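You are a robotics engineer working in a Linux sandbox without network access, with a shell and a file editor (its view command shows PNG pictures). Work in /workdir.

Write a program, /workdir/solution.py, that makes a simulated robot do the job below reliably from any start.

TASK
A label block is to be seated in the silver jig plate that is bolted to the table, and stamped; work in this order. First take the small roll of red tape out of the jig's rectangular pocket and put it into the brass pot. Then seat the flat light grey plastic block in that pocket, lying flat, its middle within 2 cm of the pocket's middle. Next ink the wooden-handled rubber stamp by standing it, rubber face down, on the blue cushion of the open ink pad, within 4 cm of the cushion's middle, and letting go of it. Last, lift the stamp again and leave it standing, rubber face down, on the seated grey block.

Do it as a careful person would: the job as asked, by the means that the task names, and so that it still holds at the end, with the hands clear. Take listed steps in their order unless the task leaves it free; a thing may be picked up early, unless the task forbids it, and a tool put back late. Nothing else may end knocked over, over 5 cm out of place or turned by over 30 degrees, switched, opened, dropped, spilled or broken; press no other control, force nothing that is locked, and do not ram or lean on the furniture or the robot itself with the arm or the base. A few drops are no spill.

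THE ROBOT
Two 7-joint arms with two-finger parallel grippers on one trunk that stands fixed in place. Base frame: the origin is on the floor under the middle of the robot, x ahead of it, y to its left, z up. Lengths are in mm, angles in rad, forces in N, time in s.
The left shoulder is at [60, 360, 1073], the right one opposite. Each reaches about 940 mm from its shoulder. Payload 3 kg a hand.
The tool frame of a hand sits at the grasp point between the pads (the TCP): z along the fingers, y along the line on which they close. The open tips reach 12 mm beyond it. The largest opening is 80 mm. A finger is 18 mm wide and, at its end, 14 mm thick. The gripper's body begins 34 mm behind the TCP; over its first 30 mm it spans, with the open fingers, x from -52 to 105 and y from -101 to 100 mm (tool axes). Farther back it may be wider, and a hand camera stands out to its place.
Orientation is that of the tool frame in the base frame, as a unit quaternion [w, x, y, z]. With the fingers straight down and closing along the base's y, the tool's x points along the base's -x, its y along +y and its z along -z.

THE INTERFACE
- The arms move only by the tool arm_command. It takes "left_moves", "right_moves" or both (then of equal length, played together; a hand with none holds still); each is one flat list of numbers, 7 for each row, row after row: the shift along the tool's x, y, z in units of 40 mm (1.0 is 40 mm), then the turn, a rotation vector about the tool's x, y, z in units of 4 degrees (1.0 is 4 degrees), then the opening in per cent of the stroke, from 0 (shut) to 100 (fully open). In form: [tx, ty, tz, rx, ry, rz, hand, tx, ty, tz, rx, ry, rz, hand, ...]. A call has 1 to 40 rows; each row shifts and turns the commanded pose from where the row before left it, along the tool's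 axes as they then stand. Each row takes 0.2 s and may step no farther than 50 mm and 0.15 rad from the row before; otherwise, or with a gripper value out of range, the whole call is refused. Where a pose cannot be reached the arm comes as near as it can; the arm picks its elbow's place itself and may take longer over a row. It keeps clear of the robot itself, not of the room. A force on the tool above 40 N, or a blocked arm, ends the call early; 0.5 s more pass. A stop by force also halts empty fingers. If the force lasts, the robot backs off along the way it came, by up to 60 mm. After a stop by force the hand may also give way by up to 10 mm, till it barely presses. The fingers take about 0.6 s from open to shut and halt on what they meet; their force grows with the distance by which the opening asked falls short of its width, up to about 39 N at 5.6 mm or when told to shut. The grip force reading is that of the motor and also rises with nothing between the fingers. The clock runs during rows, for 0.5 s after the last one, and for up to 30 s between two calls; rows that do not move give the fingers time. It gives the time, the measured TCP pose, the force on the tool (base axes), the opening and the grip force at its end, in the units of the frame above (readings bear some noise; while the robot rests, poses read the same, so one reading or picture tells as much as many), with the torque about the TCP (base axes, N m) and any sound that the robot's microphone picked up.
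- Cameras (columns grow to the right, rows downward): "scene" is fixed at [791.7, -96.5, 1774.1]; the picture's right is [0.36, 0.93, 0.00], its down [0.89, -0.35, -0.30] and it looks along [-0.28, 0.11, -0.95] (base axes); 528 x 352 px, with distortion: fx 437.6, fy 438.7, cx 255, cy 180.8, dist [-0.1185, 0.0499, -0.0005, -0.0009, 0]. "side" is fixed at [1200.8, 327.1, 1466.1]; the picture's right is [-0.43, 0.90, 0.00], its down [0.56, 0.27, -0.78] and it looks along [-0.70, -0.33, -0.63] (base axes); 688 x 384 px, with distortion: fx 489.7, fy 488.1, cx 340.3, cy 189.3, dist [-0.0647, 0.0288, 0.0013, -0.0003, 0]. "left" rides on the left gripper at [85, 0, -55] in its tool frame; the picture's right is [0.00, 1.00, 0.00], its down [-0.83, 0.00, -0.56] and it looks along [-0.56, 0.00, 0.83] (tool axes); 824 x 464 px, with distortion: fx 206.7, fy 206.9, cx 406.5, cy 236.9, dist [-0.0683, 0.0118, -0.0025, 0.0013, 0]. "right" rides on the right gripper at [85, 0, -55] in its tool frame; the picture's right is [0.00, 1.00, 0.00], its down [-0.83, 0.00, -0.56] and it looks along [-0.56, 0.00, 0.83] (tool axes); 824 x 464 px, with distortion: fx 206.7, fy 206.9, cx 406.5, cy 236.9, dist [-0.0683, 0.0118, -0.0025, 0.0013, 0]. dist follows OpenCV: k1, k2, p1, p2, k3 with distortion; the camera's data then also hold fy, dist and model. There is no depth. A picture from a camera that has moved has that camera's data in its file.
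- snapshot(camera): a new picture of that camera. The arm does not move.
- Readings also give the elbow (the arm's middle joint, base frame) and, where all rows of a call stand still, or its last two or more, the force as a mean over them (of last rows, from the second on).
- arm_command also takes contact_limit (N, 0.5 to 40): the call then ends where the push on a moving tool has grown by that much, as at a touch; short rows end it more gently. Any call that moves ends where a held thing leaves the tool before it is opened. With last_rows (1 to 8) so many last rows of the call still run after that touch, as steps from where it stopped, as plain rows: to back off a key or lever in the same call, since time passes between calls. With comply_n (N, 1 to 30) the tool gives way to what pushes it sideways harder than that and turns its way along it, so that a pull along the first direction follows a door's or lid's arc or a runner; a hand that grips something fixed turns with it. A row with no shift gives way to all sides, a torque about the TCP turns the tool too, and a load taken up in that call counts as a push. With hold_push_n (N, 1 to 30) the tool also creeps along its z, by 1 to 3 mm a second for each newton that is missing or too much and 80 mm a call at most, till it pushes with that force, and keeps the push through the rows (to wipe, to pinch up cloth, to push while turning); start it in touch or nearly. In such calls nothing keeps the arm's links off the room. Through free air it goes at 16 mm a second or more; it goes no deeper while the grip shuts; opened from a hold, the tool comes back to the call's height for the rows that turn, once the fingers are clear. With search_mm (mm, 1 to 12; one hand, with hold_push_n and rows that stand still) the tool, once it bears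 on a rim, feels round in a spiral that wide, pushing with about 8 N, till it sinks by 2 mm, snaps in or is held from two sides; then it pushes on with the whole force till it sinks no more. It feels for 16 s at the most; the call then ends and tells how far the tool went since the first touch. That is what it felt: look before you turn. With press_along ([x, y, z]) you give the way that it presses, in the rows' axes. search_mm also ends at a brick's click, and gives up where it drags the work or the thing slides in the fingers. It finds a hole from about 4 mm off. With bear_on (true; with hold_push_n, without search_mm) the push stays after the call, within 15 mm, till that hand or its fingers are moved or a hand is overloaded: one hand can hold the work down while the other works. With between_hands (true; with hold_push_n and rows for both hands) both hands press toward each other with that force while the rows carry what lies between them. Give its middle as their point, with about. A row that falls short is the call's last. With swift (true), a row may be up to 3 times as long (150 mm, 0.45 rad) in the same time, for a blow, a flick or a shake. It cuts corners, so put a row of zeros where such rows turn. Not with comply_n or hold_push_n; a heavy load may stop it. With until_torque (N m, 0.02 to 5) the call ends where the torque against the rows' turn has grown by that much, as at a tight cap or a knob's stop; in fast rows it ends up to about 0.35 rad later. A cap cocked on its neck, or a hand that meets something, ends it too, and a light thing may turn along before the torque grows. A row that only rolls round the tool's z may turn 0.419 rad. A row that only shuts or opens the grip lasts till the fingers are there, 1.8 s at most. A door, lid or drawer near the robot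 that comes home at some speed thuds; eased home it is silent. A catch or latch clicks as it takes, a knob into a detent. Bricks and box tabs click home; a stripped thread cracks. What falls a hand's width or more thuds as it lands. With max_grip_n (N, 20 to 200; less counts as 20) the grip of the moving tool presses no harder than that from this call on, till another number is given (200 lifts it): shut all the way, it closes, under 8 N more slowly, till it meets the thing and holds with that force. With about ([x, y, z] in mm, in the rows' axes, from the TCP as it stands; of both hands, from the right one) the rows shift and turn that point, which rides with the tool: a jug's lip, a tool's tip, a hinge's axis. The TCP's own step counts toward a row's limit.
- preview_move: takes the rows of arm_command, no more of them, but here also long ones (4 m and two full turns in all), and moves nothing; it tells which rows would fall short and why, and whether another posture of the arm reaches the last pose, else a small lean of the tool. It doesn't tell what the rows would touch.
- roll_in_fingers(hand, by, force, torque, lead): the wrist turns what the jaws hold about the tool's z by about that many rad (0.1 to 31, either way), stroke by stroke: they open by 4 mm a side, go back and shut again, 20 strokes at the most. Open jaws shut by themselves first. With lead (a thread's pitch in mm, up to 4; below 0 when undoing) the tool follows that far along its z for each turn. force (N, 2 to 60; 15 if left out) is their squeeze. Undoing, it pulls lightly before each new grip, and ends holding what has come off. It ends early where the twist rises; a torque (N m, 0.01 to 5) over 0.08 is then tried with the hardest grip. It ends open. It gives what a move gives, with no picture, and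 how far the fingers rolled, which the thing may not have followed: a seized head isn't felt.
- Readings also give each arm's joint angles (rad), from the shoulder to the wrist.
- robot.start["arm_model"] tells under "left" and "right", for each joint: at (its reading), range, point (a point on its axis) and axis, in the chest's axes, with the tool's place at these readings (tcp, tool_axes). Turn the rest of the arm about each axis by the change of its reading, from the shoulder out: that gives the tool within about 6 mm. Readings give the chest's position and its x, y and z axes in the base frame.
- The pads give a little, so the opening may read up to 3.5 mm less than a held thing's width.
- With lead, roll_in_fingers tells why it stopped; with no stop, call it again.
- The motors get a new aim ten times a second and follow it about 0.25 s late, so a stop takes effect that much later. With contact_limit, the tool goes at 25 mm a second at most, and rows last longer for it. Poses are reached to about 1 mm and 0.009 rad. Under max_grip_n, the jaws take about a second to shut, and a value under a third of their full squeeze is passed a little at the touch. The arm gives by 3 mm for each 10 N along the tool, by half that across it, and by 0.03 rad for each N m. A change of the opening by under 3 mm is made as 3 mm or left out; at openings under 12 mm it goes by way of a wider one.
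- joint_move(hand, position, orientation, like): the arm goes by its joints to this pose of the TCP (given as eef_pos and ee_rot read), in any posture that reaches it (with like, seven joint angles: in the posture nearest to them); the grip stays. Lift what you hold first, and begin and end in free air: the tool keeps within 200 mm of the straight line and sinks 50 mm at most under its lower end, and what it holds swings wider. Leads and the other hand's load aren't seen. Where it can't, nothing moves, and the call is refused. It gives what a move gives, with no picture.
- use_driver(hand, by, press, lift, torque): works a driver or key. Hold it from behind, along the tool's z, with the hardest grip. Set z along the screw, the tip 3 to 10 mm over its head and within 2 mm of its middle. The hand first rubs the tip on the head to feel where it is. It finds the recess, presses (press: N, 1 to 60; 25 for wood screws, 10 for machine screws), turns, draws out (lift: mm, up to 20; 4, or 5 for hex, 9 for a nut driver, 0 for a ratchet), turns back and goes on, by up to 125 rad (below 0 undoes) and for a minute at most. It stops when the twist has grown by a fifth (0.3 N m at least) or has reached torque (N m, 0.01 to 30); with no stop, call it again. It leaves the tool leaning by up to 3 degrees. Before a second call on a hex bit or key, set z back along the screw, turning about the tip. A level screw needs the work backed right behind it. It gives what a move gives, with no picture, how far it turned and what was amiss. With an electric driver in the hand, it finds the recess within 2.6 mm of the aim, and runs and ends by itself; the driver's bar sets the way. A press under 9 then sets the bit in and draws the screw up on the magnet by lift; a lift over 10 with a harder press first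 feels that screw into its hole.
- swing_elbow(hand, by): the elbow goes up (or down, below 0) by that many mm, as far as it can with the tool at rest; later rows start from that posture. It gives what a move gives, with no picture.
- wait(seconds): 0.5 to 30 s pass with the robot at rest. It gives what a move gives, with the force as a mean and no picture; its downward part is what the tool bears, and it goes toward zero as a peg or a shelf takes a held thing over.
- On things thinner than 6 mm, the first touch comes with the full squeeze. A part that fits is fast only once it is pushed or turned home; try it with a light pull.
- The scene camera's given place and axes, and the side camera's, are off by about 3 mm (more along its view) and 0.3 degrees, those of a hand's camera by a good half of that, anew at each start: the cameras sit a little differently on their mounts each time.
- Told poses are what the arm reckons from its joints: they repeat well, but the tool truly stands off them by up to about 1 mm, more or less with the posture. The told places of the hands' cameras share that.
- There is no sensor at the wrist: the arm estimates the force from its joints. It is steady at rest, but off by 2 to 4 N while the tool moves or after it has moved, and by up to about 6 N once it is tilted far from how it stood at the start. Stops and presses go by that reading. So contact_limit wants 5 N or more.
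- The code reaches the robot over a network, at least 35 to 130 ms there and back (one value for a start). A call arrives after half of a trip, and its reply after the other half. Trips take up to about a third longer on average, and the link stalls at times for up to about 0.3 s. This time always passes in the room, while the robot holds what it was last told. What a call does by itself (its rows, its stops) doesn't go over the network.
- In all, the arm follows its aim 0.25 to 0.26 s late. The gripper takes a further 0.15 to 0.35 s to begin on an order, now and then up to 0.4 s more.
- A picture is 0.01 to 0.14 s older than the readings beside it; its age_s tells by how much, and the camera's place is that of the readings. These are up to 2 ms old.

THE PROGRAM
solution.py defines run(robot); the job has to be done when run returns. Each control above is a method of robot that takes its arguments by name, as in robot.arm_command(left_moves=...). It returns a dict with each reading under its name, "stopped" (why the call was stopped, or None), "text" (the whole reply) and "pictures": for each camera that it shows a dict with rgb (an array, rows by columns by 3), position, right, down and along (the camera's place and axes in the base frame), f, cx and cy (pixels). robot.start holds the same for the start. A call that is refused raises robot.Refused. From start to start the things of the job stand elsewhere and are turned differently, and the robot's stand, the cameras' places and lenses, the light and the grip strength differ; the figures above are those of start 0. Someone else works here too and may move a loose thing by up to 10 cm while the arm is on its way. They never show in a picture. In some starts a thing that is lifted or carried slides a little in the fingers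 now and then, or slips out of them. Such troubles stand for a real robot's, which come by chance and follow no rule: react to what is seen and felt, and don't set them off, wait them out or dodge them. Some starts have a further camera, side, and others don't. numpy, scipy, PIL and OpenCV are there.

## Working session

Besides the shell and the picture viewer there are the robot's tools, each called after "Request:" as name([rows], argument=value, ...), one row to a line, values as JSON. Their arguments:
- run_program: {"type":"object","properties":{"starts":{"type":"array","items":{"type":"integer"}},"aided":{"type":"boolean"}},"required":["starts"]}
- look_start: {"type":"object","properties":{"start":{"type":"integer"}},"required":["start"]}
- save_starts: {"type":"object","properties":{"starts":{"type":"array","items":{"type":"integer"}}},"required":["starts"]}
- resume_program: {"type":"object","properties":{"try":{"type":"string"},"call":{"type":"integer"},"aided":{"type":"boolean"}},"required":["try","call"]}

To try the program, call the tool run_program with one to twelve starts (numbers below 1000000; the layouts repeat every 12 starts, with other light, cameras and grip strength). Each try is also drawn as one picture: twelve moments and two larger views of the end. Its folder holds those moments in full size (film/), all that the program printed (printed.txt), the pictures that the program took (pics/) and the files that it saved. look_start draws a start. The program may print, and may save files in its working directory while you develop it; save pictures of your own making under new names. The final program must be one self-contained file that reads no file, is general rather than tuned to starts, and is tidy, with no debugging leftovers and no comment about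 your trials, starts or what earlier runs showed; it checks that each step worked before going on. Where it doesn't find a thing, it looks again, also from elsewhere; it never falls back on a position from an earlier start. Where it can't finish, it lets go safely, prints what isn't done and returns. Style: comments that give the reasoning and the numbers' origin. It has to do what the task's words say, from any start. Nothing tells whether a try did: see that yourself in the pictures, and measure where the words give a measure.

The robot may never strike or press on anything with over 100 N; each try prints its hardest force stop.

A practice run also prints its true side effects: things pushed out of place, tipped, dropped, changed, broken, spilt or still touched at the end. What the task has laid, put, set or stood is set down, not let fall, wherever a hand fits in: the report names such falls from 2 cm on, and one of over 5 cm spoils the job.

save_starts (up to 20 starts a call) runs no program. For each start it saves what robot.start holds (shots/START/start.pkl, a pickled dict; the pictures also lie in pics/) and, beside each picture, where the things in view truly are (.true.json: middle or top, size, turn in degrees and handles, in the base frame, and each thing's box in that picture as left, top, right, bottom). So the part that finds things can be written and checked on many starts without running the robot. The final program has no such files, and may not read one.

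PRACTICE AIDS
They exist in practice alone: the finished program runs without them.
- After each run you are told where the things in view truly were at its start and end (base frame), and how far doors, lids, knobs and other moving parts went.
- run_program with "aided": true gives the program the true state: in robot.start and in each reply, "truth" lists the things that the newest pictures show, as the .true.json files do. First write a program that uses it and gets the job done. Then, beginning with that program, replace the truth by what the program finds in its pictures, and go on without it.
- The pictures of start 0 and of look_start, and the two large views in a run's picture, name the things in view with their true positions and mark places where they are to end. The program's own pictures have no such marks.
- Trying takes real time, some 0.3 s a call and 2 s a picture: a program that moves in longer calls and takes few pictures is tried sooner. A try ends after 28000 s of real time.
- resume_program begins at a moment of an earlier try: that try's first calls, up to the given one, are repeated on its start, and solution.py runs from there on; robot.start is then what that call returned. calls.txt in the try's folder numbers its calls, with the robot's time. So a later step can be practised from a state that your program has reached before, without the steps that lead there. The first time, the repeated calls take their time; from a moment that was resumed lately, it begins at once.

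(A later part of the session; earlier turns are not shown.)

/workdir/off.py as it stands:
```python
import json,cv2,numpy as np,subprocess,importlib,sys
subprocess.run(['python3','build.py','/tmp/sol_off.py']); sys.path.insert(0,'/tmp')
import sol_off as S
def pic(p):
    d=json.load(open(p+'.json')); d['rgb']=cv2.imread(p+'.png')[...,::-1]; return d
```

Request:
run_program(starts=[12000,12001,12002,12003,12004,12005,12006,12007,12008,12009,12010,12011])

```text
start 12000: the program ran to its end; ended at 289 s after 144 calls; force stops 0; side effects: none; picture: runs/054_start12000/film.png
truly, at the start (base frame, mm): insulating tape middle [656.0, -194.0, 799.0], turned 28.0 degrees; brass oil pot middle [682.0, 135.0, 820.0], turned 138.0 degrees; plastic test coupon middle [630.0, -14.0, 786.0], turned -90.0 degrees; pocket of the coupon jig top [660.0, -200.0, 790.0], turned -90.0 degrees; rubber stamp middle [802.0, 83.0, 819.0], turned -7.0 degrees; ink pad top [634.0, 289.0, 794.0], turned 38.0 degrees; ink pad middle [612.0, 317.0, 788.0], turned 38.0 degrees
truly, at the end (base frame, mm): insulating tape middle [685.0, 135.0, 814.0], turned -180.0 degrees; brass oil pot middle [682.0, 135.0, 820.0], turned 138.0 degrees; plastic test coupon middle [662.0, -200.0, 796.0], turned -90.0 degrees; pocket of the coupon jig top [660.0, -200.0, 790.0], turned -90.0 degrees; rubber stamp middle [665.0, -208.0, 841.0], turned -96.0 degrees; ink pad top [634.0, 289.0, 794.0], turned 38.0 degrees; red stop button middle [590.0, -650.0, 873.0], slid to -0.0 (shut 0.0, open 5.0); green start button middle [590.0, -585.0, 873.0], slid to -0.0 (shut 0.0, open 5.0); vacuum valve lever middle [595.0, -778.0, 889.0], turned to 0.0 degrees (shut 0.0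, open 90.0)
truly, parts that move: red stop button slides from 0 (shut) to 5 (open) mm: -0 at the start, -0 to -0 on the way, -0 at the end; green start button slides from 0 (shut) to 5 (open) mm: -0 at the start, -0 to -0 on the way, -0 at the end; vacuum valve lever turns from 0 (shut) to 90 (open) degrees: 0 at the start, 0 to 0 on the way, 0 at the end; speed dial turns from 0 (shut) to 270 (open) degrees: 90 at the start, 90 to 90 on the way, 90 at the end; spindle shaft turns from 0 (shut) to 360 (open) degrees: 0 at the start, 0 to 0 on the way, 0 at the end
All done.

start 12001: the program ran to its end; ended at 269 s after 145 calls; force stops 0; side effects: none; picture: runs/054_start12001/film.png
truly, at the start (base frame, mm): insulating tape middle [664.0, -252.0, 799.0], turned -23.0 degrees; brass oil pot middle [814.0, 12.0, 820.0], turned -179.0 degrees; plastic test coupon middle [586.0, 109.0, 786.0], turned -90.0 degrees; pocket of the coupon jig top [660.0, -250.0, 790.0], turned -90.0 degrees; rubber stamp middle [737.0, 157.0, 819.0], turned -64.0 degrees; ink pad top [620.0, 313.0, 794.0], turned -172.0 degrees; ink pad middle [625.0, 277.0, 788.0], turned -172.0 degrees; spindle tool middle [899.0, 323.0, 849.0], turned 43.0 degrees
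truly, at the end (base frame, mm): insulating tape middle [812.0, 12.0, 815.0], turned 29.0 degrees; brass oil pot middle [810.0, 11.0, 820.0], turned -180.0 degrees; plastic test coupon middle [662.0, -249.0, 796.0], turned -90.0 degrees; pocket of the coupon jig top [660.0, -250.0, 790.0], turned -90.0 degrees; rubber stamp middle [657.0, -248.0, 841.0], turned -91.0 degrees; ink pad top [620.0, 313.0, 794.0], turned -172.0 degrees; green start button middle [590.0, -635.0, 873.0], slid to -0.0 (shut 0.0, open 5.0); red stop button middle [590.0, -700.0, 873.0], slid to -0.0 (shut 0.0, open 5.0); vacuum valve lever middle [595.0, -828.0, 889.0], turned to 0.0 degrees (shut 0.0, open 90.0)
truly, parts that move: green start button slides from 0 (shut) to 5 (open) mm: -0 at the start, -0 to -0 on the way, -0 at the end; red stop button slides from 0 (shut) to 5 (open) mm: -0 at the start, -0 to -0 on the way, -0 at the end; vacuum valve lever turns from 0 (shut) to 90 (open) degrees: 0 at the start, 0 to 0 on the way, 0 at the end; speed dial turns from 0 (shut) to 270 (open) degrees: 90 at the start, 90 to 90 on the way, 90 at the end; spindle shaft turns from 0 (shut) to 360 (open) degrees: 0 at the start, 0 to 0 on the way, 0 at the end
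All done.

start 12002: the program ran to its end; ended at 263 s after 142 calls; force stops 0; side effects: none; picture: runs/054_start12002/film.png
truly, at the start (base frame, mm): insulating tape middle [667.0, -285.0, 799.0], turned 95.0 degrees; brass oil pot middle [808.0, -105.0, 820.0], turned -163.0 degrees; plastic test coupon middle [619.0, 90.0, 786.0], turned -90.0 degrees; pocket of the coupon jig top [660.0, -300.0, 790.0], turned -90.0 degrees; rubber stamp middle [754.0, 98.0, 819.0], turned -101.0 degrees; ink pad top [687.0, 263.0, 794.0], turned 67.0 degrees; ink pad middle [653.0, 277.0, 788.0], turned 67.0 degrees; spindle tool middle [899.0, 273.0, 849.0], turned 43.0 degrees
truly, at the end (base frame, mm): insulating tape middle [805.0, -106.0, 815.0], turned 180.0 degrees; brass oil pot middle [808.0, -105.0, 820.0], turned -163.0 degrees; plastic test coupon middle [662.0, -301.0, 796.0], turned -90.0 degrees; pocket of the coupon jig top [660.0, -300.0, 790.0], turned -90.0 degrees; rubber stamp middle [658.0, -298.0, 841.0], turned -94.0 degrees; ink pad top [687.0, 263.0, 794.0], turned 67.0 degrees; green start button middle [590.0, -685.0, 873.0], slid to -0.0 (shut 0.0, open 5.0); red stop button middle [590.0, -750.0, 873.0], slid to -0.0 (shut 0.0, open 5.0); vacuum valve lever middle [595.0, -878.0, 889.0], turned to 0.0 degrees (shut 0.0, open 90.0)
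truly, parts that move: green start button slides from 0 (shut) to 5 (open) mm: -0 at the start, -0 to -0 on the way, -0 at the end; red stop button slides from 0 (shut) to 5 (open) mm: -0 at the start, -0 to -0 on the way, -0 at the end; vacuum valve lever turns from 0 (shut) to 90 (open) degrees: 0 at the start, 0 to 0 on the way, 0 at the end; speed dial turns from 0 (shut) to 270 (open) degrees: 90 at the start, 90 to 90 on the way, 90 at the end; spindle shaft turns from 0 (shut) to 360 (open) degrees: 0 at the start, 0 to 0 on the way, 0 at the end
All done.

start 12003: the program ran to its end; ended at 265 s after 139 calls; force stops 0; side effects: none; picture: runs/054_start12003/film.png
truly, at the start (base frame, mm): insulating tape middle [609.0, -232.0, 799.0], turned -128.0 degrees; brass oil pot middle [665.0, 80.0, 820.0], turned -81.0 degrees; plastic test coupon middle [575.0, -56.0, 786.0], turned -90.0 degrees; pocket of the coupon jig top [610.0, -250.0, 790.0], turned -90.0 degrees; rubber stamp middle [773.0, 39.0, 819.0], turned -108.0 degrees; ink pad top [517.0, 211.0, 794.0], turned -87.0 degrees; ink pad middle [553.0, 213.0, 788.0], turned -87.0 degrees; spindle tool middle [849.0, 323.0, 849.0], turned 43.0 degrees
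truly, at the end (base frame, mm): insulating tape middle [664.0, 80.0, 815.0], turned -150.0 degrees; brass oil pot middle [665.0, 80.0, 820.0], turned -81.0 degrees; plastic test coupon middle [612.0, -249.0, 796.0], turned -90.0 degrees; pocket of the coupon jig top [610.0, -250.0, 790.0], turned -90.0 degrees; rubber stamp middle [609.0, -249.0, 841.0], turned -92.0 degrees; ink pad top [517.0, 211.0, 794.0], turned -87.0 degrees; green start button middle [540.0, -635.0, 873.0], slid to -0.0 (shut 0.0, open 5.0); red stop button middle [540.0, -700.0, 873.0], slid to -0.0 (shut 0.0, open 5.0); vacuum valve lever middle [545.0, -828.0, 889.0], turned to 0.0 degrees (shut 0.0, open 90.0); speed dial middle [670.0, -670.0, 874.0], turned to 90.0 degrees (shut 0.0, open 270.0)
truly, parts that move: green start button slides from 0 (shut) to 5 (open) mm: -0 at the start, -0 to -0 on the way, -0 at the end; red stop button slides from 0 (shut) to 5 (open) mm: -0 at the start, -0 to -0 on the way, -0 at the end; vacuum valve lever turns from 0 (shut) to 90 (open) degrees: 0 at the start, 0 to 0 on the way, 0 at the end; speed dial turns from 0 (shut) to 270 (open) degrees: 90 at the start, 90 to 90 on the way, 90 at the end
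All done.

start 12004: the program ran to its end; ended at 283 s after 146 calls; force stops 0; side effects: none; picture: runs/054_start12004/film.png
truly, at the start (base frame, mm): insulating tape middle [702.0, -226.0, 799.0], turned 136.0 degrees; brass oil pot middle [745.0, 197.0, 820.0], turned 11.0 degrees; plastic test coupon middle [668.0, 33.0, 786.0], turned -90.0 degrees; pocket of the coupon jig top [710.0, -200.0, 790.0], turned -90.0 degrees; rubber stamp middle [887.0, -9.0, 819.0], turned 52.0 degrees; ink pad top [712.0, 307.0, 794.0], turned 9.0 degrees; ink pad middle [706.0, 343.0, 788.0], turned 9.0 degrees
truly, at the end (base frame, mm): insulating tape middle [750.0, 198.0, 815.0], turned -120.0 degrees; brass oil pot middle [747.0, 197.0, 820.0], turned 10.0 degrees; plastic test coupon middle [712.0, -200.0, 796.0], turned -90.0 degrees; pocket of the coupon jig top [710.0, -200.0, 790.0], turned -90.0 degrees; rubber stamp middle [712.0, -199.0, 841.0], turned 58.0 degrees; ink pad top [712.0, 307.0, 794.0], turned 9.0 degrees; red stop button middle [640.0, -650.0, 873.0], slid to -0.0 (shut 0.0, open 5.0); green start button middle [640.0, -585.0, 873.0], slid to -0.0 (shut 0.0, open 5.0); vacuum valve lever middle [645.0, -778.0, 889.0], turned to 0.0 degrees (shut 0.0, open 90.0)
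truly, parts that move: red stop button slides from 0 (shut) to 5 (open) mm: -0 at the start, -0 to -0 on the way, -0 at the end; green start button slides from 0 (shut) to 5 (open) mm: -0 at the start, -0 to -0 on the way, -0 at the end; vacuum valve lever turns from 0 (shut) to 90 (open) degrees: 0 at the start, 0 to 0 on the way, 0 at the end; speed dial turns from 0 (shut) to 270 (open) degrees: 90 at the start, 90 to 90 on the way, 90 at the end; spindle shaft turns from 0 (shut) to 360 (open) degrees: 0 at the start, 0 to 0 on the way, 0 at the end
All done.

start 12005: the program ran to its end; ended at 244 s after 140 calls; force stops 0; side effects: none; picture: runs/054_start12005/film.png
truly, at the start (base frame, mm): insulating tape middle [256.0, -609.0, 799.0], turned 52.0 degrees; brass oil pot middle [531.0, -472.0, 820.0], turned -46.0 degrees; plastic test coupon middle [353.0, -408.0, 786.0], turned -135.0 degrees; pocket of the coupon jig top [255.0, -608.0, 790.0], turned -135.0 degrees; rubber stamp middle [612.0, -522.0, 819.0], turned -61.0 degrees; ink pad top [560.0, -189.0, 794.0], turned -159.0 degrees; green start button middle [-67.0, -831.0, 873.0], slid to -0.0 (shut 0.0, open 5.0); speed dial middle [0.0, -948.0, 874.0], turned to 90.0 degrees (shut 0.0, open 270.0); red stop button middle [-113.0, -877.0, 873.0], slid to -0.0 (shut 0.0, open 5.0); ink pad middle [573.0, -223.0, 788.0], turned -159.0 degrees; vacuum pump switch middle [-99.0, -1047.0, 877.0], turned to 0.0 degrees (shut 0.0, open 90.0); vacuum valve lever middle [-200.0, -971.0, 889.0], turned to 0.0 degrees (shut 0.0, open 90.0)
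truly, at the end (base frame, mm): insulating tape middle [534.0, -473.0, 814.0], turned 179.0 degrees; brass oil pot middle [531.0, -472.0, 820.0], turned -46.0 degrees; plastic test coupon middle [252.0, -608.0, 796.0], turned 45.0 degrees; pocket of the coupon jig top [255.0, -608.0, 790.0], turned -135.0 degrees; rubber stamp middle [255.0, -609.0, 841.0], turned 45.0 degrees; ink pad top [560.0, -189.0, 794.0], turned -159.0 degrees; green start button middle [-67.0, -831.0, 873.0], slid to -0.0 (shut 0.0, open 5.0); speed dial middle [0.0, -948.0, 874.0], turned to 90.0 degrees (shut 0.0, open 270.0); red stop button middle [-113.0, -877.0, 873.0], slid to -0.0 (shut 0.0, open 5.0); vacuum pump switch middle [-99.0, -1047.0, 877.0], turned to 0.0 degrees (shut 0.0, open 90.0); vacuum valve lever middle [-200.0, -971.0, 889.0], turned to 0.0 degrees (shut 0.0, open 90.0)
truly, parts that move: green start button slides from 0 (shut) to 5 (open) mm: -0 at the start, -0 to -0 on the way, -0 at the end; speed dial turns from 0 (shut) to 270 (open) degrees: 90 at the start, 90 to 90 on the way, 90 at the end; red stop button slides from 0 (shut) to 5 (open) mm: -0 at the start, -0 to -0 on the way, -0 at the end; vacuum pump switch turns from 0 (shut) to 90 (open) degrees: 0 at the start, 0 to 0 on the way, 0 at the end; vacuum valve lever turns from 0 (shut) to 90 (open) degrees: 0 at the start, 0 to 0 on the way, 0 at the end; spindle shaft turns from 0 (shut) to 360 (open) degrees: 0 at the start, 0 to 0 on the way, 0 at the end
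All done.

start 12006: the program ran to its end; ended at 348 s after 192 calls; force stops 0; side effects: none; picture: runs/054_start12006/film.png
truly, at the start (base frame, mm): insulating tape middle [611.0, -208.0, 799.0], turned 176.0 degrees; brass oil pot middle [626.0, 147.0, 820.0], turned -98.0 degrees; plastic test coupon middle [567.0, -52.0, 786.0], turned -90.0 degrees; pocket of the coupon jig top [610.0, -200.0, 790.0], turned -90.0 degrees; rubber stamp middle [829.0, 102.0, 819.0], turned 112.0 degrees; ink pad top [671.0, 446.0, 794.0], turned 30.0 degrees; spindle tool middle [849.0, 373.0, 849.0], turned 43.0 degrees; ink pad middle [653.0, 477.0, 788.0], turned 30.0 degrees; green start button middle [540.0, -585.0, 873.0], slid to -0.0 (shut 0.0, open 5.0); spindle shaft middle [828.0, 600.0, 854.0], turned to 0.0 degrees (shut 0.0, open 360.0)
truly, at the end (base frame, mm): insulating tape middle [624.0, 147.0, 815.0], turned 150.0 degrees; brass oil pot middle [626.0, 147.0, 820.0], turned -98.0 degrees; plastic test coupon middle [612.0, -201.0, 796.0], turned -90.0 degrees; pocket of the coupon jig top [610.0, -200.0, 790.0], turned -90.0 degrees; rubber stamp middle [611.0, -197.0, 841.0], turned 82.0 degrees; ink pad top [672.0, 446.0, 794.0], turned 30.0 degrees; red stop button middle [540.0, -650.0, 873.0], slid to -0.0 (shut 0.0, open 5.0); green start button middle [540.0, -585.0, 873.0], slid to -0.0 (shut 0.0, open 5.0); vacuum valve lever middle [545.0, -778.0, 889.0], turned to 0.0 degrees (shut 0.0, open 90.0); speed dial middle [670.0, -620.0, 874.0], turned to 90.0 degrees (shut 0.0, open 270.0); vacuum pump switch middle [670.0, -760.0, 877.0], turned to 0.0 degrees (shut 0.0, open 90.0)
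truly, parts that move: green start button slides from 0 (shut) to 5 (open) mm: -0 at the start, -0 to -0 on the way, -0 at the end; spindle shaft turns from 0 (shut) to 360 (open) degrees: 0 at the start, 0 to 0 on the way, 0 at the end; red stop button slides from 0 (shut) to 5 (open) mm: -0 at the start, -0 to -0 on the way, -0 at the end; vacuum valve lever turns from 0 (shut) to 90 (open) degrees: 0 at the start, 0 to 0 on the way, 0 at the end; speed dial turns from 0 (shut) to 270 (open) degrees: 90 at the start, 90 to 90 on the way, 90 at the end; vacuum pump switch turns from 0 (shut) to 90 (open) degrees: 0 at the start, 0 to 0 on the way, 0 at the end
A setback: the block slipped out of the fingers.
A setback: the fingers did not meet the block.
All done.

start 12007: the program ran to its end; ended at 337 s after 194 calls; force stops 0; side effects: none; picture: runs/054_start12007/film.png
truly, at the start (base frame, mm): insulating tape middle [708.0, -319.0, 799.0], turned 152.0 degrees; brass oil pot middle [778.0, 60.0, 820.0], turned 51.0 degrees; plastic test coupon middle [639.0, -114.0, 786.0], turned -90.0 degrees; pocket of the coupon jig top [710.0, -300.0, 790.0], turned -90.0 degrees; rubber stamp middle [737.0, -61.0, 819.0], turned -109.0 degrees; ink pad top [709.0, 192.0, 794.0], turned -20.0 degrees; ink pad middle [721.0, 226.0, 788.0], turned -20.0 degrees; spindle tool middle [949.0, 273.0, 849.0], turned 43.0 degrees
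truly, at the end (base frame, mm): insulating tape middle [780.0, 58.0, 814.0], turned -120.0 degrees; brass oil pot middle [779.0, 59.0, 820.0], turned 50.0 degrees; plastic test coupon middle [711.0, -298.0, 796.0], turned -90.0 degrees; pocket of the coupon jig top [710.0, -300.0, 790.0], turned -90.0 degrees; rubber stamp middle [714.0, -300.0, 841.0], turned 91.0 degrees; ink pad top [709.0, 192.0, 794.0], turned -20.0 degrees; green start button middle [640.0, -685.0, 873.0], slid to -0.0 (shut 0.0, open 5.0); red stop button middle [640.0, -750.0, 873.0], slid to -0.0 (shut 0.0, open 5.0)
truly, parts that move: green start button slides from 0 (shut) to 5 (open) mm: -0 at the start, -0 to -0 on the way, -0 at the end; red stop button slides from 0 (shut) to 5 (open) mm: -0 at the start, -0 to -0 on the way, -0 at the end; speed dial turns from 0 (shut) to 270 (open) degrees: 90 at the start, 90 to 90 on the way, 90 at the end; spindle shaft turns from 0 (shut) to 360 (open) degrees: 0 at the start, 0 to 0 on the way, 0 at the end
A setback: the tape slipped out of the fingers.
A setback: the right arm refused: it found no way there; nothing moved.
All done.

start 12008: the program ran to its end; ended at 304 s after 168 calls; force stops 0; side effects: none; picture: runs/054_start12008/film.png
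truly, at the start (base frame, mm): insulating tape middle [648.0, -246.0, 799.0], turned 135.0 degrees; brass oil pot middle [670.0, 100.0, 820.0], turned -90.0 degrees; plastic test coupon middle [597.0, -47.0, 786.0], turned -90.0 degrees; pocket of the coupon jig top [660.0, -250.0, 790.0], turned -90.0 degrees; rubber stamp middle [854.0, 10.0, 819.0], turned 4.0 degrees; ink pad top [696.0, 220.0, 794.0], turned 30.0 degrees; green start button middle [590.0, -635.0, 873.0], slid to -0.0 (shut 0.0, open 5.0); speed dial middle [720.0, -670.0, 874.0], turned to 90.0 degrees (shut 0.0, open 270.0); red stop button middle [590.0, -700.0, 873.0], slid to -0.0 (shut 0.0, open 5.0); ink pad middle [678.0, 251.0, 788.0], turned 30.0 degrees; spindle plug middle [680.0, -534.0, 700.0], turned 180.0 degrees
truly, at the end (base frame, mm): insulating tape middle [669.0, 99.0, 814.0], turned 30.0 degrees; brass oil pot middle [670.0, 100.0, 820.0], turned -90.0 degrees; plastic test coupon middle [662.0, -250.0, 796.0], turned -90.0 degrees; pocket of the coupon jig top [660.0, -250.0, 790.0], turned -90.0 degrees; rubber stamp middle [664.0, -251.0, 841.0], turned 78.0 degrees; ink pad top [696.0, 220.0, 794.0], turned 30.0 degrees; green start button middle [590.0, -635.0, 873.0], slid to -0.0 (shut 0.0, open 5.0); red stop button middle [590.0, -700.0, 873.0], slid to -0.0 (shut 0.0, open 5.0); vacuum valve lever middle [595.0, -828.0, 889.0], turned to 0.0 degrees (shut 0.0, open 90.0)
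truly, parts that move: green start button slides from 0 (shut) to 5 (open) mm: -0 at the start, -0 to -0 on the way, -0 at the end; speed dial turns from 0 (shut) to 270 (open) degrees: 90 at the start, 90 to 90 on the way, 90 at the end; red stop button slides from 0 (shut) to 5 (open) mm: -0 at the start, -0 to -0 on the way, -0 at the end; vacuum valve lever turns from 0 (shut) to 90 (open) degrees: 0 at the start, 0 to 0 on the way, 0 at the end
A setback: the pad is not where it was.
All done.

start 12009: the program ran to its end; ended at 281 s after 137 calls; force stops 0; side effects: none; picture: runs/054_start12009/film.png
truly, at the start (base frame, mm): insulating tape middle [670.0, -281.0, 799.0], turned -109.0 degrees; brass oil pot middle [715.0, 131.0, 820.0], turned -9.0 degrees; plastic test coupon middle [597.0, 117.0, 786.0], turned -90.0 degrees; pocket of the coupon jig top [660.0, -250.0, 790.0], turned -90.0 degrees; rubber stamp middle [742.0, -82.0, 819.0], turned 130.0 degrees; ink pad top [662.0, 274.0, 794.0], turned -57.0 degrees; ink pad middle [692.0, 294.0, 788.0], turned -57.0 degrees
truly, at the end (base frame, mm): insulating tape middle [717.0, 131.0, 815.0], turned 30.0 degrees; brass oil pot middle [715.0, 131.0, 820.0], turned -9.0 degrees; plastic test coupon middle [662.0, -251.0, 796.0], turned -90.0 degrees; pocket of the coupon jig top [660.0, -250.0, 790.0], turned -90.0 degrees; rubber stamp middle [660.0, -249.0, 841.0], turned 88.0 degrees; ink pad top [662.0, 274.0, 794.0], turned -57.0 degrees; green start button middle [590.0, -635.0, 873.0], slid to -0.0 (shut 0.0, open 5.0); red stop button middle [590.0, -700.0, 873.0], slid to -0.0 (shut 0.0, open 5.0); vacuum valve lever middle [595.0, -828.0, 889.0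], turned to 0.0 degrees (shut 0.0, open 90.0)
truly, parts that move: green start button slides from 0 (shut) to 5 (open) mm: -0 at the start, -0 to -0 on the way, -0 at the end; red stop button slides from 0 (shut) to 5 (open) mm: -0 at the start, -0 to -0 on the way, -0 at the end; vacuum valve lever turns from 0 (shut) to 90 (open) degrees: 0 at the start, 0 to 0 on the way, 0 at the end; speed dial turns from 0 (shut) to 270 (open) degrees: 90 at the start, 90 to 90 on the way, 90 at the end; spindle shaft turns from 0 (shut) to 360 (open) degrees: 0 at the start, 0 to 0 on the way, 0 at the end
All done.

start 12010: the program ran to its end; ended at 296 s after 155 calls; force stops 0; side effects: none; picture: runs/054_start12010/film.png
truly, at the start (base frame, mm): insulating tape middle [660.0, -231.0, 799.0], turned -90.0 degrees; brass oil pot middle [634.0, 80.0, 820.0], turned -131.0 degrees; plastic test coupon middle [612.0, -76.0, 786.0], turned -90.0 degrees; pocket of the coupon jig top [660.0, -250.0, 790.0], turned -90.0 degrees; rubber stamp middle [871.0, 18.0, 819.0], turned -155.0 degrees; ink pad top [661.0, 350.0, 794.0], turned -159.0 degrees; ink pad middle [674.0, 316.0, 788.0], turned -159.0 degrees; green start button middle [590.0, -635.0, 873.0], slid to -0.0 (shut 0.0, open 5.0)
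truly, at the end (base frame, mm): insulating tape middle [633.0, 82.0, 815.0], turned -90.0 degrees; brass oil pot middle [633.0, 80.0, 820.0], turned -131.0 degrees; plastic test coupon middle [662.0, -251.0, 796.0], turned -90.0 degrees; pocket of the coupon jig top [660.0, -250.0, 790.0], turned -90.0 degrees; rubber stamp middle [657.0, -248.0, 841.0], turned -92.0 degrees; ink pad top [661.0, 350.0, 794.0], turned -159.0 degrees; green start button middle [590.0, -635.0, 873.0], slid to -0.0 (shut 0.0, open 5.0); red stop button middle [590.0, -700.0, 873.0], slid to -0.0 (shut 0.0, open 5.0); vacuum valve lever middle [595.0, -828.0, 889.0], turned to 0.0 degrees (shut 0.0, open 90.0)
truly, parts that move: green start button slides from 0 (shut) to 5 (open) mm: -0 at the start, -0 to -0 on the way, -0 at the end; red stop button slides from 0 (shut) to 5 (open) mm: -0 at the start, -0 to -0 on the way, -0 at the end; vacuum valve lever turns from 0 (shut) to 90 (open) degrees: 0 at the start, 0 to 0 on the way, 0 at the end; speed dial turns from 0 (shut) to 270 (open) degrees: 90 at the start, 90 to 90 on the way, 90 at the end; spindle shaft turns from 0 (shut) to 360 (open) degrees: 0 at the start, 0 to 0 on the way, 0 at the end
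All done.

start 12011: the program ran to its end; ended at 325 s after 162 calls; force stops 0; side effects: none; picture: runs/054_start12011/film.png
truly, at the start (base frame, mm): insulating tape middle [717.0, -239.0, 799.0], turned -150.0 degrees; brass oil pot middle [729.0, 170.0, 820.0], turned -166.0 degrees; plastic test coupon middle [647.0, -63.0, 786.0], turned -90.0 degrees; pocket of the coupon jig top [710.0, -250.0, 790.0], turned -90.0 degrees; rubber stamp middle [873.0, -9.0, 819.0], turned -127.0 degrees; ink pad top [648.0, 276.0, 794.0], turned 0.0 degrees; ink pad middle [648.0, 312.0, 788.0], turned 0.0 degrees
truly, at the end (base frame, mm): insulating tape middle [732.0, 168.0, 814.0], turned 75.0 degrees; brass oil pot middle [730.0, 170.0, 820.0], turned -166.0 degrees; plastic test coupon middle [712.0, -252.0, 796.0], turned -90.0 degrees; pocket of the coupon jig top [710.0, -250.0, 790.0], turned -90.0 degrees; rubber stamp middle [709.0, -250.0, 841.0], turned -100.0 degrees; ink pad top [648.0, 276.0, 794.0], turned 0.0 degrees; green start button middle [640.0, -635.0, 873.0], slid to -0.0 (shut 0.0, open 5.0); red stop button middle [640.0, -700.0, 873.0], slid to -0.0 (shut 0.0, open 5.0); vacuum valve lever middle [645.0, -828.0, 889.0], turned to 0.0 degrees (shut 0.0, open 90.0)
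truly, parts that move: green start button slides from 0 (shut) to 5 (open) mm: -0 at the start, -0 to -0 on the way, -0 at the end; red stop button slides from 0 (shut) to 5 (open) mm: -0 at the start, -0 to -0 on the way, -0 at the end; vacuum valve lever turns from 0 (shut) to 90 (open) degrees: 0 at the start, 0 to 0 on the way, 0 at the end; speed dial turns from 0 (shut) to 270 (open) degrees: 90 at the start, 90 to 90 on the way, 90 at the end; spindle shaft turns from 0 (shut) to 360 (open) degrees: 0 at the start, 0 to 0 on the way, 0 at the end
All done.
```

```bash
cd /workdir && OMP_NUM_THREADS=1 python3 dev/t_ink.py 054 12000 12001 12002 12003 12004 12005 12006 12007 12008 12009 12010 12011; cat dev/t_ink.py | head -60
```

```text
12000 ['/143_left', '/146_left'] offset [-4.8 -2.1] 
12001 ['/147_left', '/151_left'] offset [ 0.5 -3.2] 
12002 ['/140_left', '/146_left'] offset [-3.7  3.6] 
12003 ['142_right', '146_right'] offset [ 1.  -0.9] 
12004 ['/147_left', '/150_left'] offset [-2.9  4.7] 
12005 ['139_right', '143_right'] offset [4.8 6.3] 
12006 ['/199_left', '/202_left'] offset [-5.1  1.7] 
12007 ['194_right', '197_right'] offset [1.6 3. ] 
12008 ['/168_left', '/174_left'] offset [4.3 5.9] 
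12009 ['/139_left', '/143_left'] offset [-2.8 -5. ] 
12010 ['/152_left', '/158_left', '/161_left'] offset [4.9 2.5] 
12011 ['/156_left', '/162_left', '/168_left'] offset [-4.4 -2.4] 
# t_ink.py run start... : the hand's picture just after the release on the cushion, and the stamp's offset from the true cushion middle
import sys,glob; sys.path.insert(0,'/workdir')
from off import *; import data
run=sys.argv[1]; tiles=[]
for s in map(int,sys.argv[2:]):
    d=f'runs/{run}_start{s}/pics/'; T=data.truth_of(s%12); cast={k:S.colour_cast(pic(d+'000_'+k)) for k in('left','right','scene')}
    b=S.Bench(); sc=sorted(glob.glob(d+'*_scene.png')); b.find_top(S.View(pic(sc[2][:-4]),cast['scene']))
    b.update(S.View(pic(sc[-1][:-4]),cast['scene']),['pad'],within=np.inf); pad=b.things['pad']
    true=np.array(T['cushion'][:3]); moved=S.apart(pad.at,true)>20
    if not moved: pad=b.things['pad']=S.Thing('pad',(*true[:2],780),S.turn('z',T['cushion'][3]))
    found=[]
    for f in sorted(glob.glob(d+'*_left.png')+glob.glob(d+'*_right.png'))[12:]:
        p=pic(f[:-4])
        if S.apart(p['position'],pad.at)>260: continue
        v=S.View(p,cast[f[:-4].split('_')[-1]]); th=b.find_coloured(v,'stamp',0.75,np.inf)
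        if th and th.upright and pad.covers(th.at,S.CUSHION): found.append((f,p,v,th))
    if not found: print(s,'NOT SEEN ON PAD'); continue
    f,p,v,th=found[-1]; print(s,[x[0][-13:-4] for x in found],'offset',pad.local(th.at)[:2].round(1),'pad moved'*moved)
    c=(v.project(th.at+25*S.UP)-30).astype(int); im=cv2.copyMakeBorder(p['rgb'],200,200,200,200,cv2.BORDER_CONSTANT)
    t=cv2.resize(im[c[1]+60:c[1]+340,c[0]+60:c[0]+340],(330,330)); cv2.putText(t,str(s),(5,20),0,0.7,(255,255,255),2); tiles.append(t)
while len(tiles)%4: tiles.append(tiles[0]*0)
cv2.imwrite('/tmp/m.png',np.vstack([np.hstack(tiles[i:i+4]) for i in range(0,len(tiles),4)])[...,::-1])
```

View /workdir/runs/054_start12008/film.png

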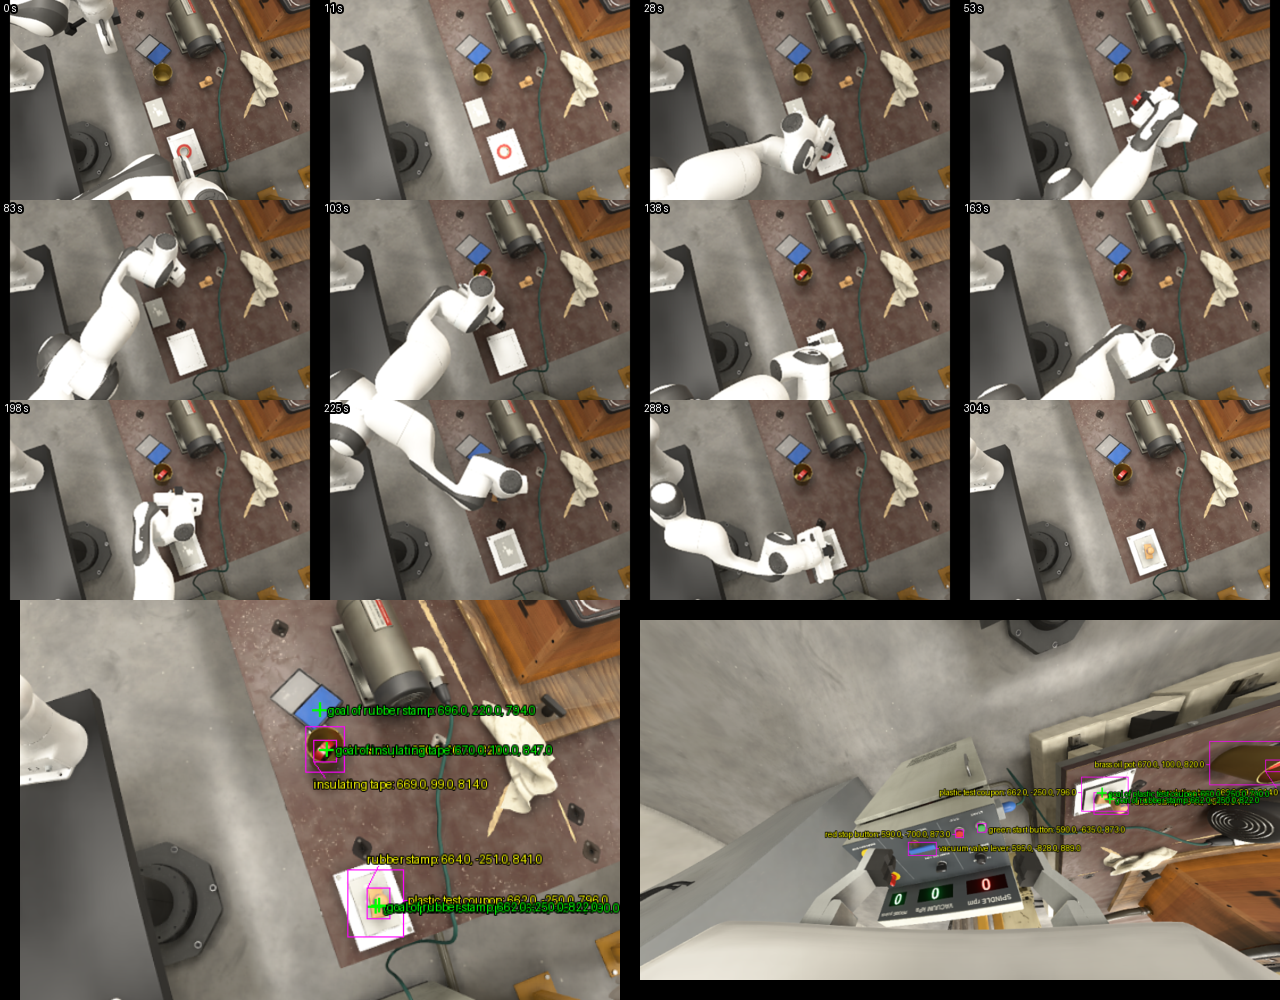

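View /tmp/m.png

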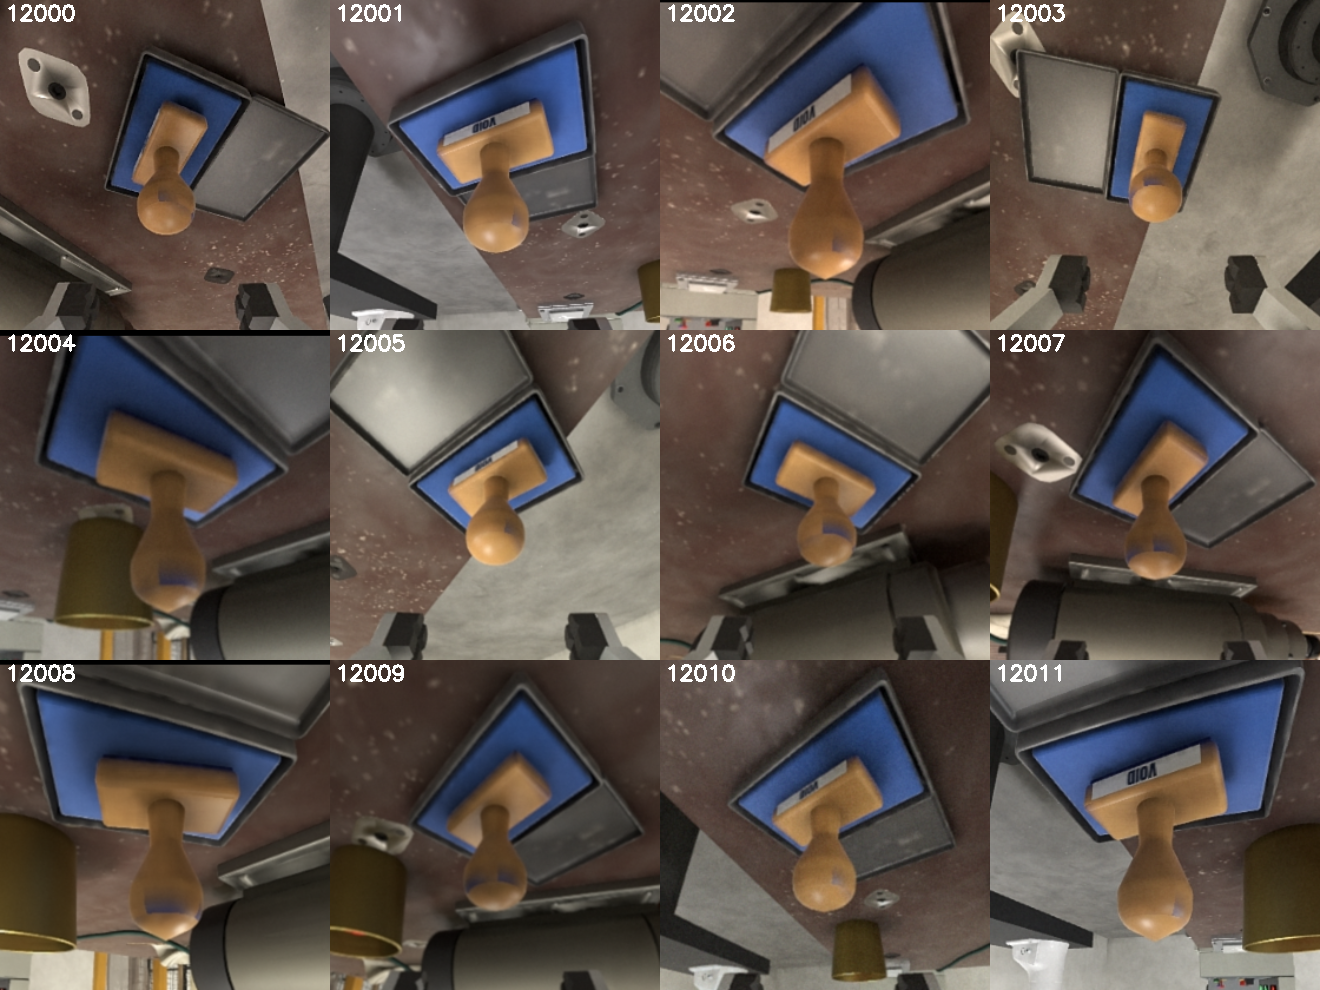

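```bash
cd /workdir && grep -n "not where it was" -B28 -A12 src/f_job.py | head -150; sed -n 120,170p runs/054_start12008/calls.txt | cut -c1-140; ls runs/054_start12008/pics | grep png | tail -60 | tr '\n' ' '
```

```text
98-        if missing:
99-            raise Setback(f'the {" and the ".join(missing)} cannot be found')
100-
101-    def jig_is_sure(self):
102-        return 'jig' in self.things and self.things['jig'].doubt <= 8
103-
104-    def block_on_jig(self):
105-        jig, block = self.things.get('jig'), self.things.get('block')
106-        return bool(jig and block and jig.covers(block.at, JIG))
107-
108-    def look(self, arm, *wanted):
109-        """Refresh what the hand's camera shows.  What is wanted and not there may have been moved or may
110-        blend with what is behind it, so it is looked for from higher up, and then by the scene camera."""
111-        view = arm.view()
112-        others = ['pad', 'pot', 'stamp'] + ['tape'] * (not self.bench.tape_in_pot())
113-        if arm.held:
114-            others = [name for name in others if name != arm.held.name]
115-            arm.check_hold(view)
116-        missing = self.bench.update(view, wanted, others)
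117-        if missing and arm.slack(shifted(arm.pose, 70 * UP)) > 5:
118-            arm.move(shifted(arm.pose, 70 * UP))
119-            view = arm.view()
120-            missing = self.bench.update(view, missing)
121-        if missing:
122-            missing = self.bench.update(self.scene(), missing)
123-        if missing:
124-            self.unseen = missing
125-            arm.shunned.append(arm.pose)
126:            raise Setback(f'the {" and the ".join(missing)} is not where it was')
127-        return view
128-
129-    def choose(self, options, gap, but=(), arms=None, lift=0.0, then=lambda pose, note: []):
130-        """The cheapest option that an arm gets down to from `lift` above it, and on from,
131-        as a plan: (arm, poses, note), the poses being above it, at it, and what follows."""
132-        obstacles, all_round, options = self.bench.obstacles(but), self.bench.all_round(), list(options)
133-        found = [(cost, arm, pose, note) for arm in arms or self.arms
134-                 for cost, pose, note in ranked(arm, arm.pose, options, gap, obstacles, spread=40.0)]
135-        for _, arm, pose, note in sorted(found, key=cost_of)[:30]:
136-            poses = [shifted(pose, lift * UP), pose, *then(pose, note)]
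137-            if route(arm, self.bench, poses) if arm.held else arm.posture_for(poses, all_round):
138-                return arm, poses, note
120 209.8 s preview_move
121 211.0 s arm_command
122 211.1 s snapshot
123 212.9 s preview_move
124 218.3 s arm_command
125 218.4 s snapshot
126 219.4 s preview_move
127 225.2 s arm_command
128 225.3 s snapshot
129 227.5 s arm_command
130 228.5 s arm_command
131 233.1 s arm_command
132 234.8 s arm_command
133 235.8 s arm_command
134 236.0 s preview_move
135 243.6 s arm_command
136 243.7 s snapshot
137 244.8 s arm_command
138 247.6 s arm_command
139 249.0 s arm_command
140 250.4 s arm_command
141 250.5 s snapshot
142 254.0 s arm_command
143 256.9 s joint_move
144 257.0 s preview_move
145 259.6 s arm_command
146 259.8 s snapshot
147 261.9 s arm_command
148 262.7 s arm_command
149 267.3 s arm_command
150 269.2 s arm_command
151 270.2 s arm_command
152 270.6 s preview_move
153 279.2 s arm_command
154 283.6 s arm_command
155 283.7 s snapshot
156 284.9 s arm_command
157 287.6 s arm_command
158 288.6 s arm_command
159 290.1 s arm_command
160 290.2 s snapshot
161 291.9 s arm_command
162 293.7 s arm_command
163 294.7 s arm_command
164 297.1 s arm_command
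165 302.2 s joint_move
166 302.3 s preview_move
167 303.5 s arm_command
168 303.6 s snapshot
000_left.png 000_right.png 000_scene.png 000_side.png 001_scene.png 003_right.png 008_left.png 012_scene.png 013_right.png 014_left.png 015_scene.png 022_right.png 032_right.png 038_right.png 042_right.png 052_right.png 058_right.png 062_right.png 065_right.png 069_right.png 075_right.png 081_right.png 108_right.png 117_right.png 127_right.png 129_right.png 130_scene.png 133_right.png 147_scene.png 150_left.png 154_left.png 163_left.png 168_left.png 174_left.png 184_left.png 190_left.png 199_scene.png 
```

```bash
cd /workdir && python3 -c "
from PIL import Image
d='runs/054_start12008/pics/'
n=['117_right','127_right','129_right','130_scene','133_right','147_scene']
W=Image.new('RGB',(1648,464*3))
for i,k in enumerate(n): W.paste(Image.open(d+k+'.png'),(824*(i%2),464*(i//2)))
W.resize((1236,1044)).save('/tmp/a.png')"; sed -n 85,120p runs/054_start12008/calls.txt | tr '\n' ';'; grep -n "def put\|def set_down\|def stand_stamp\|self.look(" src/f_job.py
```

```text
85 151.1 s arm_command;86 151.3 s preview_move;87 154.6 s arm_command;88 154.7 s snapshot;89 156.2 s arm_command;90 157.4 s arm_command;91 158.2 s arm_command;92 161.3 s arm_command;93 162.3 s arm_command;94 162.8 s preview_move;95 166.8 s arm_command;96 166.9 s snapshot;97 168.5 s arm_command;98 169.5 s arm_command;99 174.1 s arm_command;100 175.8 s arm_command;101 176.8 s arm_command;102 177.1 s preview_move;103 183.8 s arm_command;104 183.8 s snapshot;105 185.3 s arm_command;106 185.4 s snapshot;107 185.6 s snapshot;108 186.0 s preview_move;109 194.0 s arm_command;110 194.1 s snapshot;111 195.3 s arm_command;112 198.1 s arm_command;113 199.3 s arm_command;114 200.7 s arm_command;115 201.6 s arm_command;116 203.3 s arm_command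;117 204.5 s arm_command;118 206.7 s arm_command;119 209.7 s joint_move;120 209.8 s preview_move;157:            self.look(arm, *needed)
272:        self.look(arm, name)
319:    def set_down(self, arm, places, target):
486:            view = self.look(self.view_from_above(above), 'block')
535:            self.look(self.view_from_above(self.things['jig'].at), 'jig')
600:    def put_away(self, arm):
```

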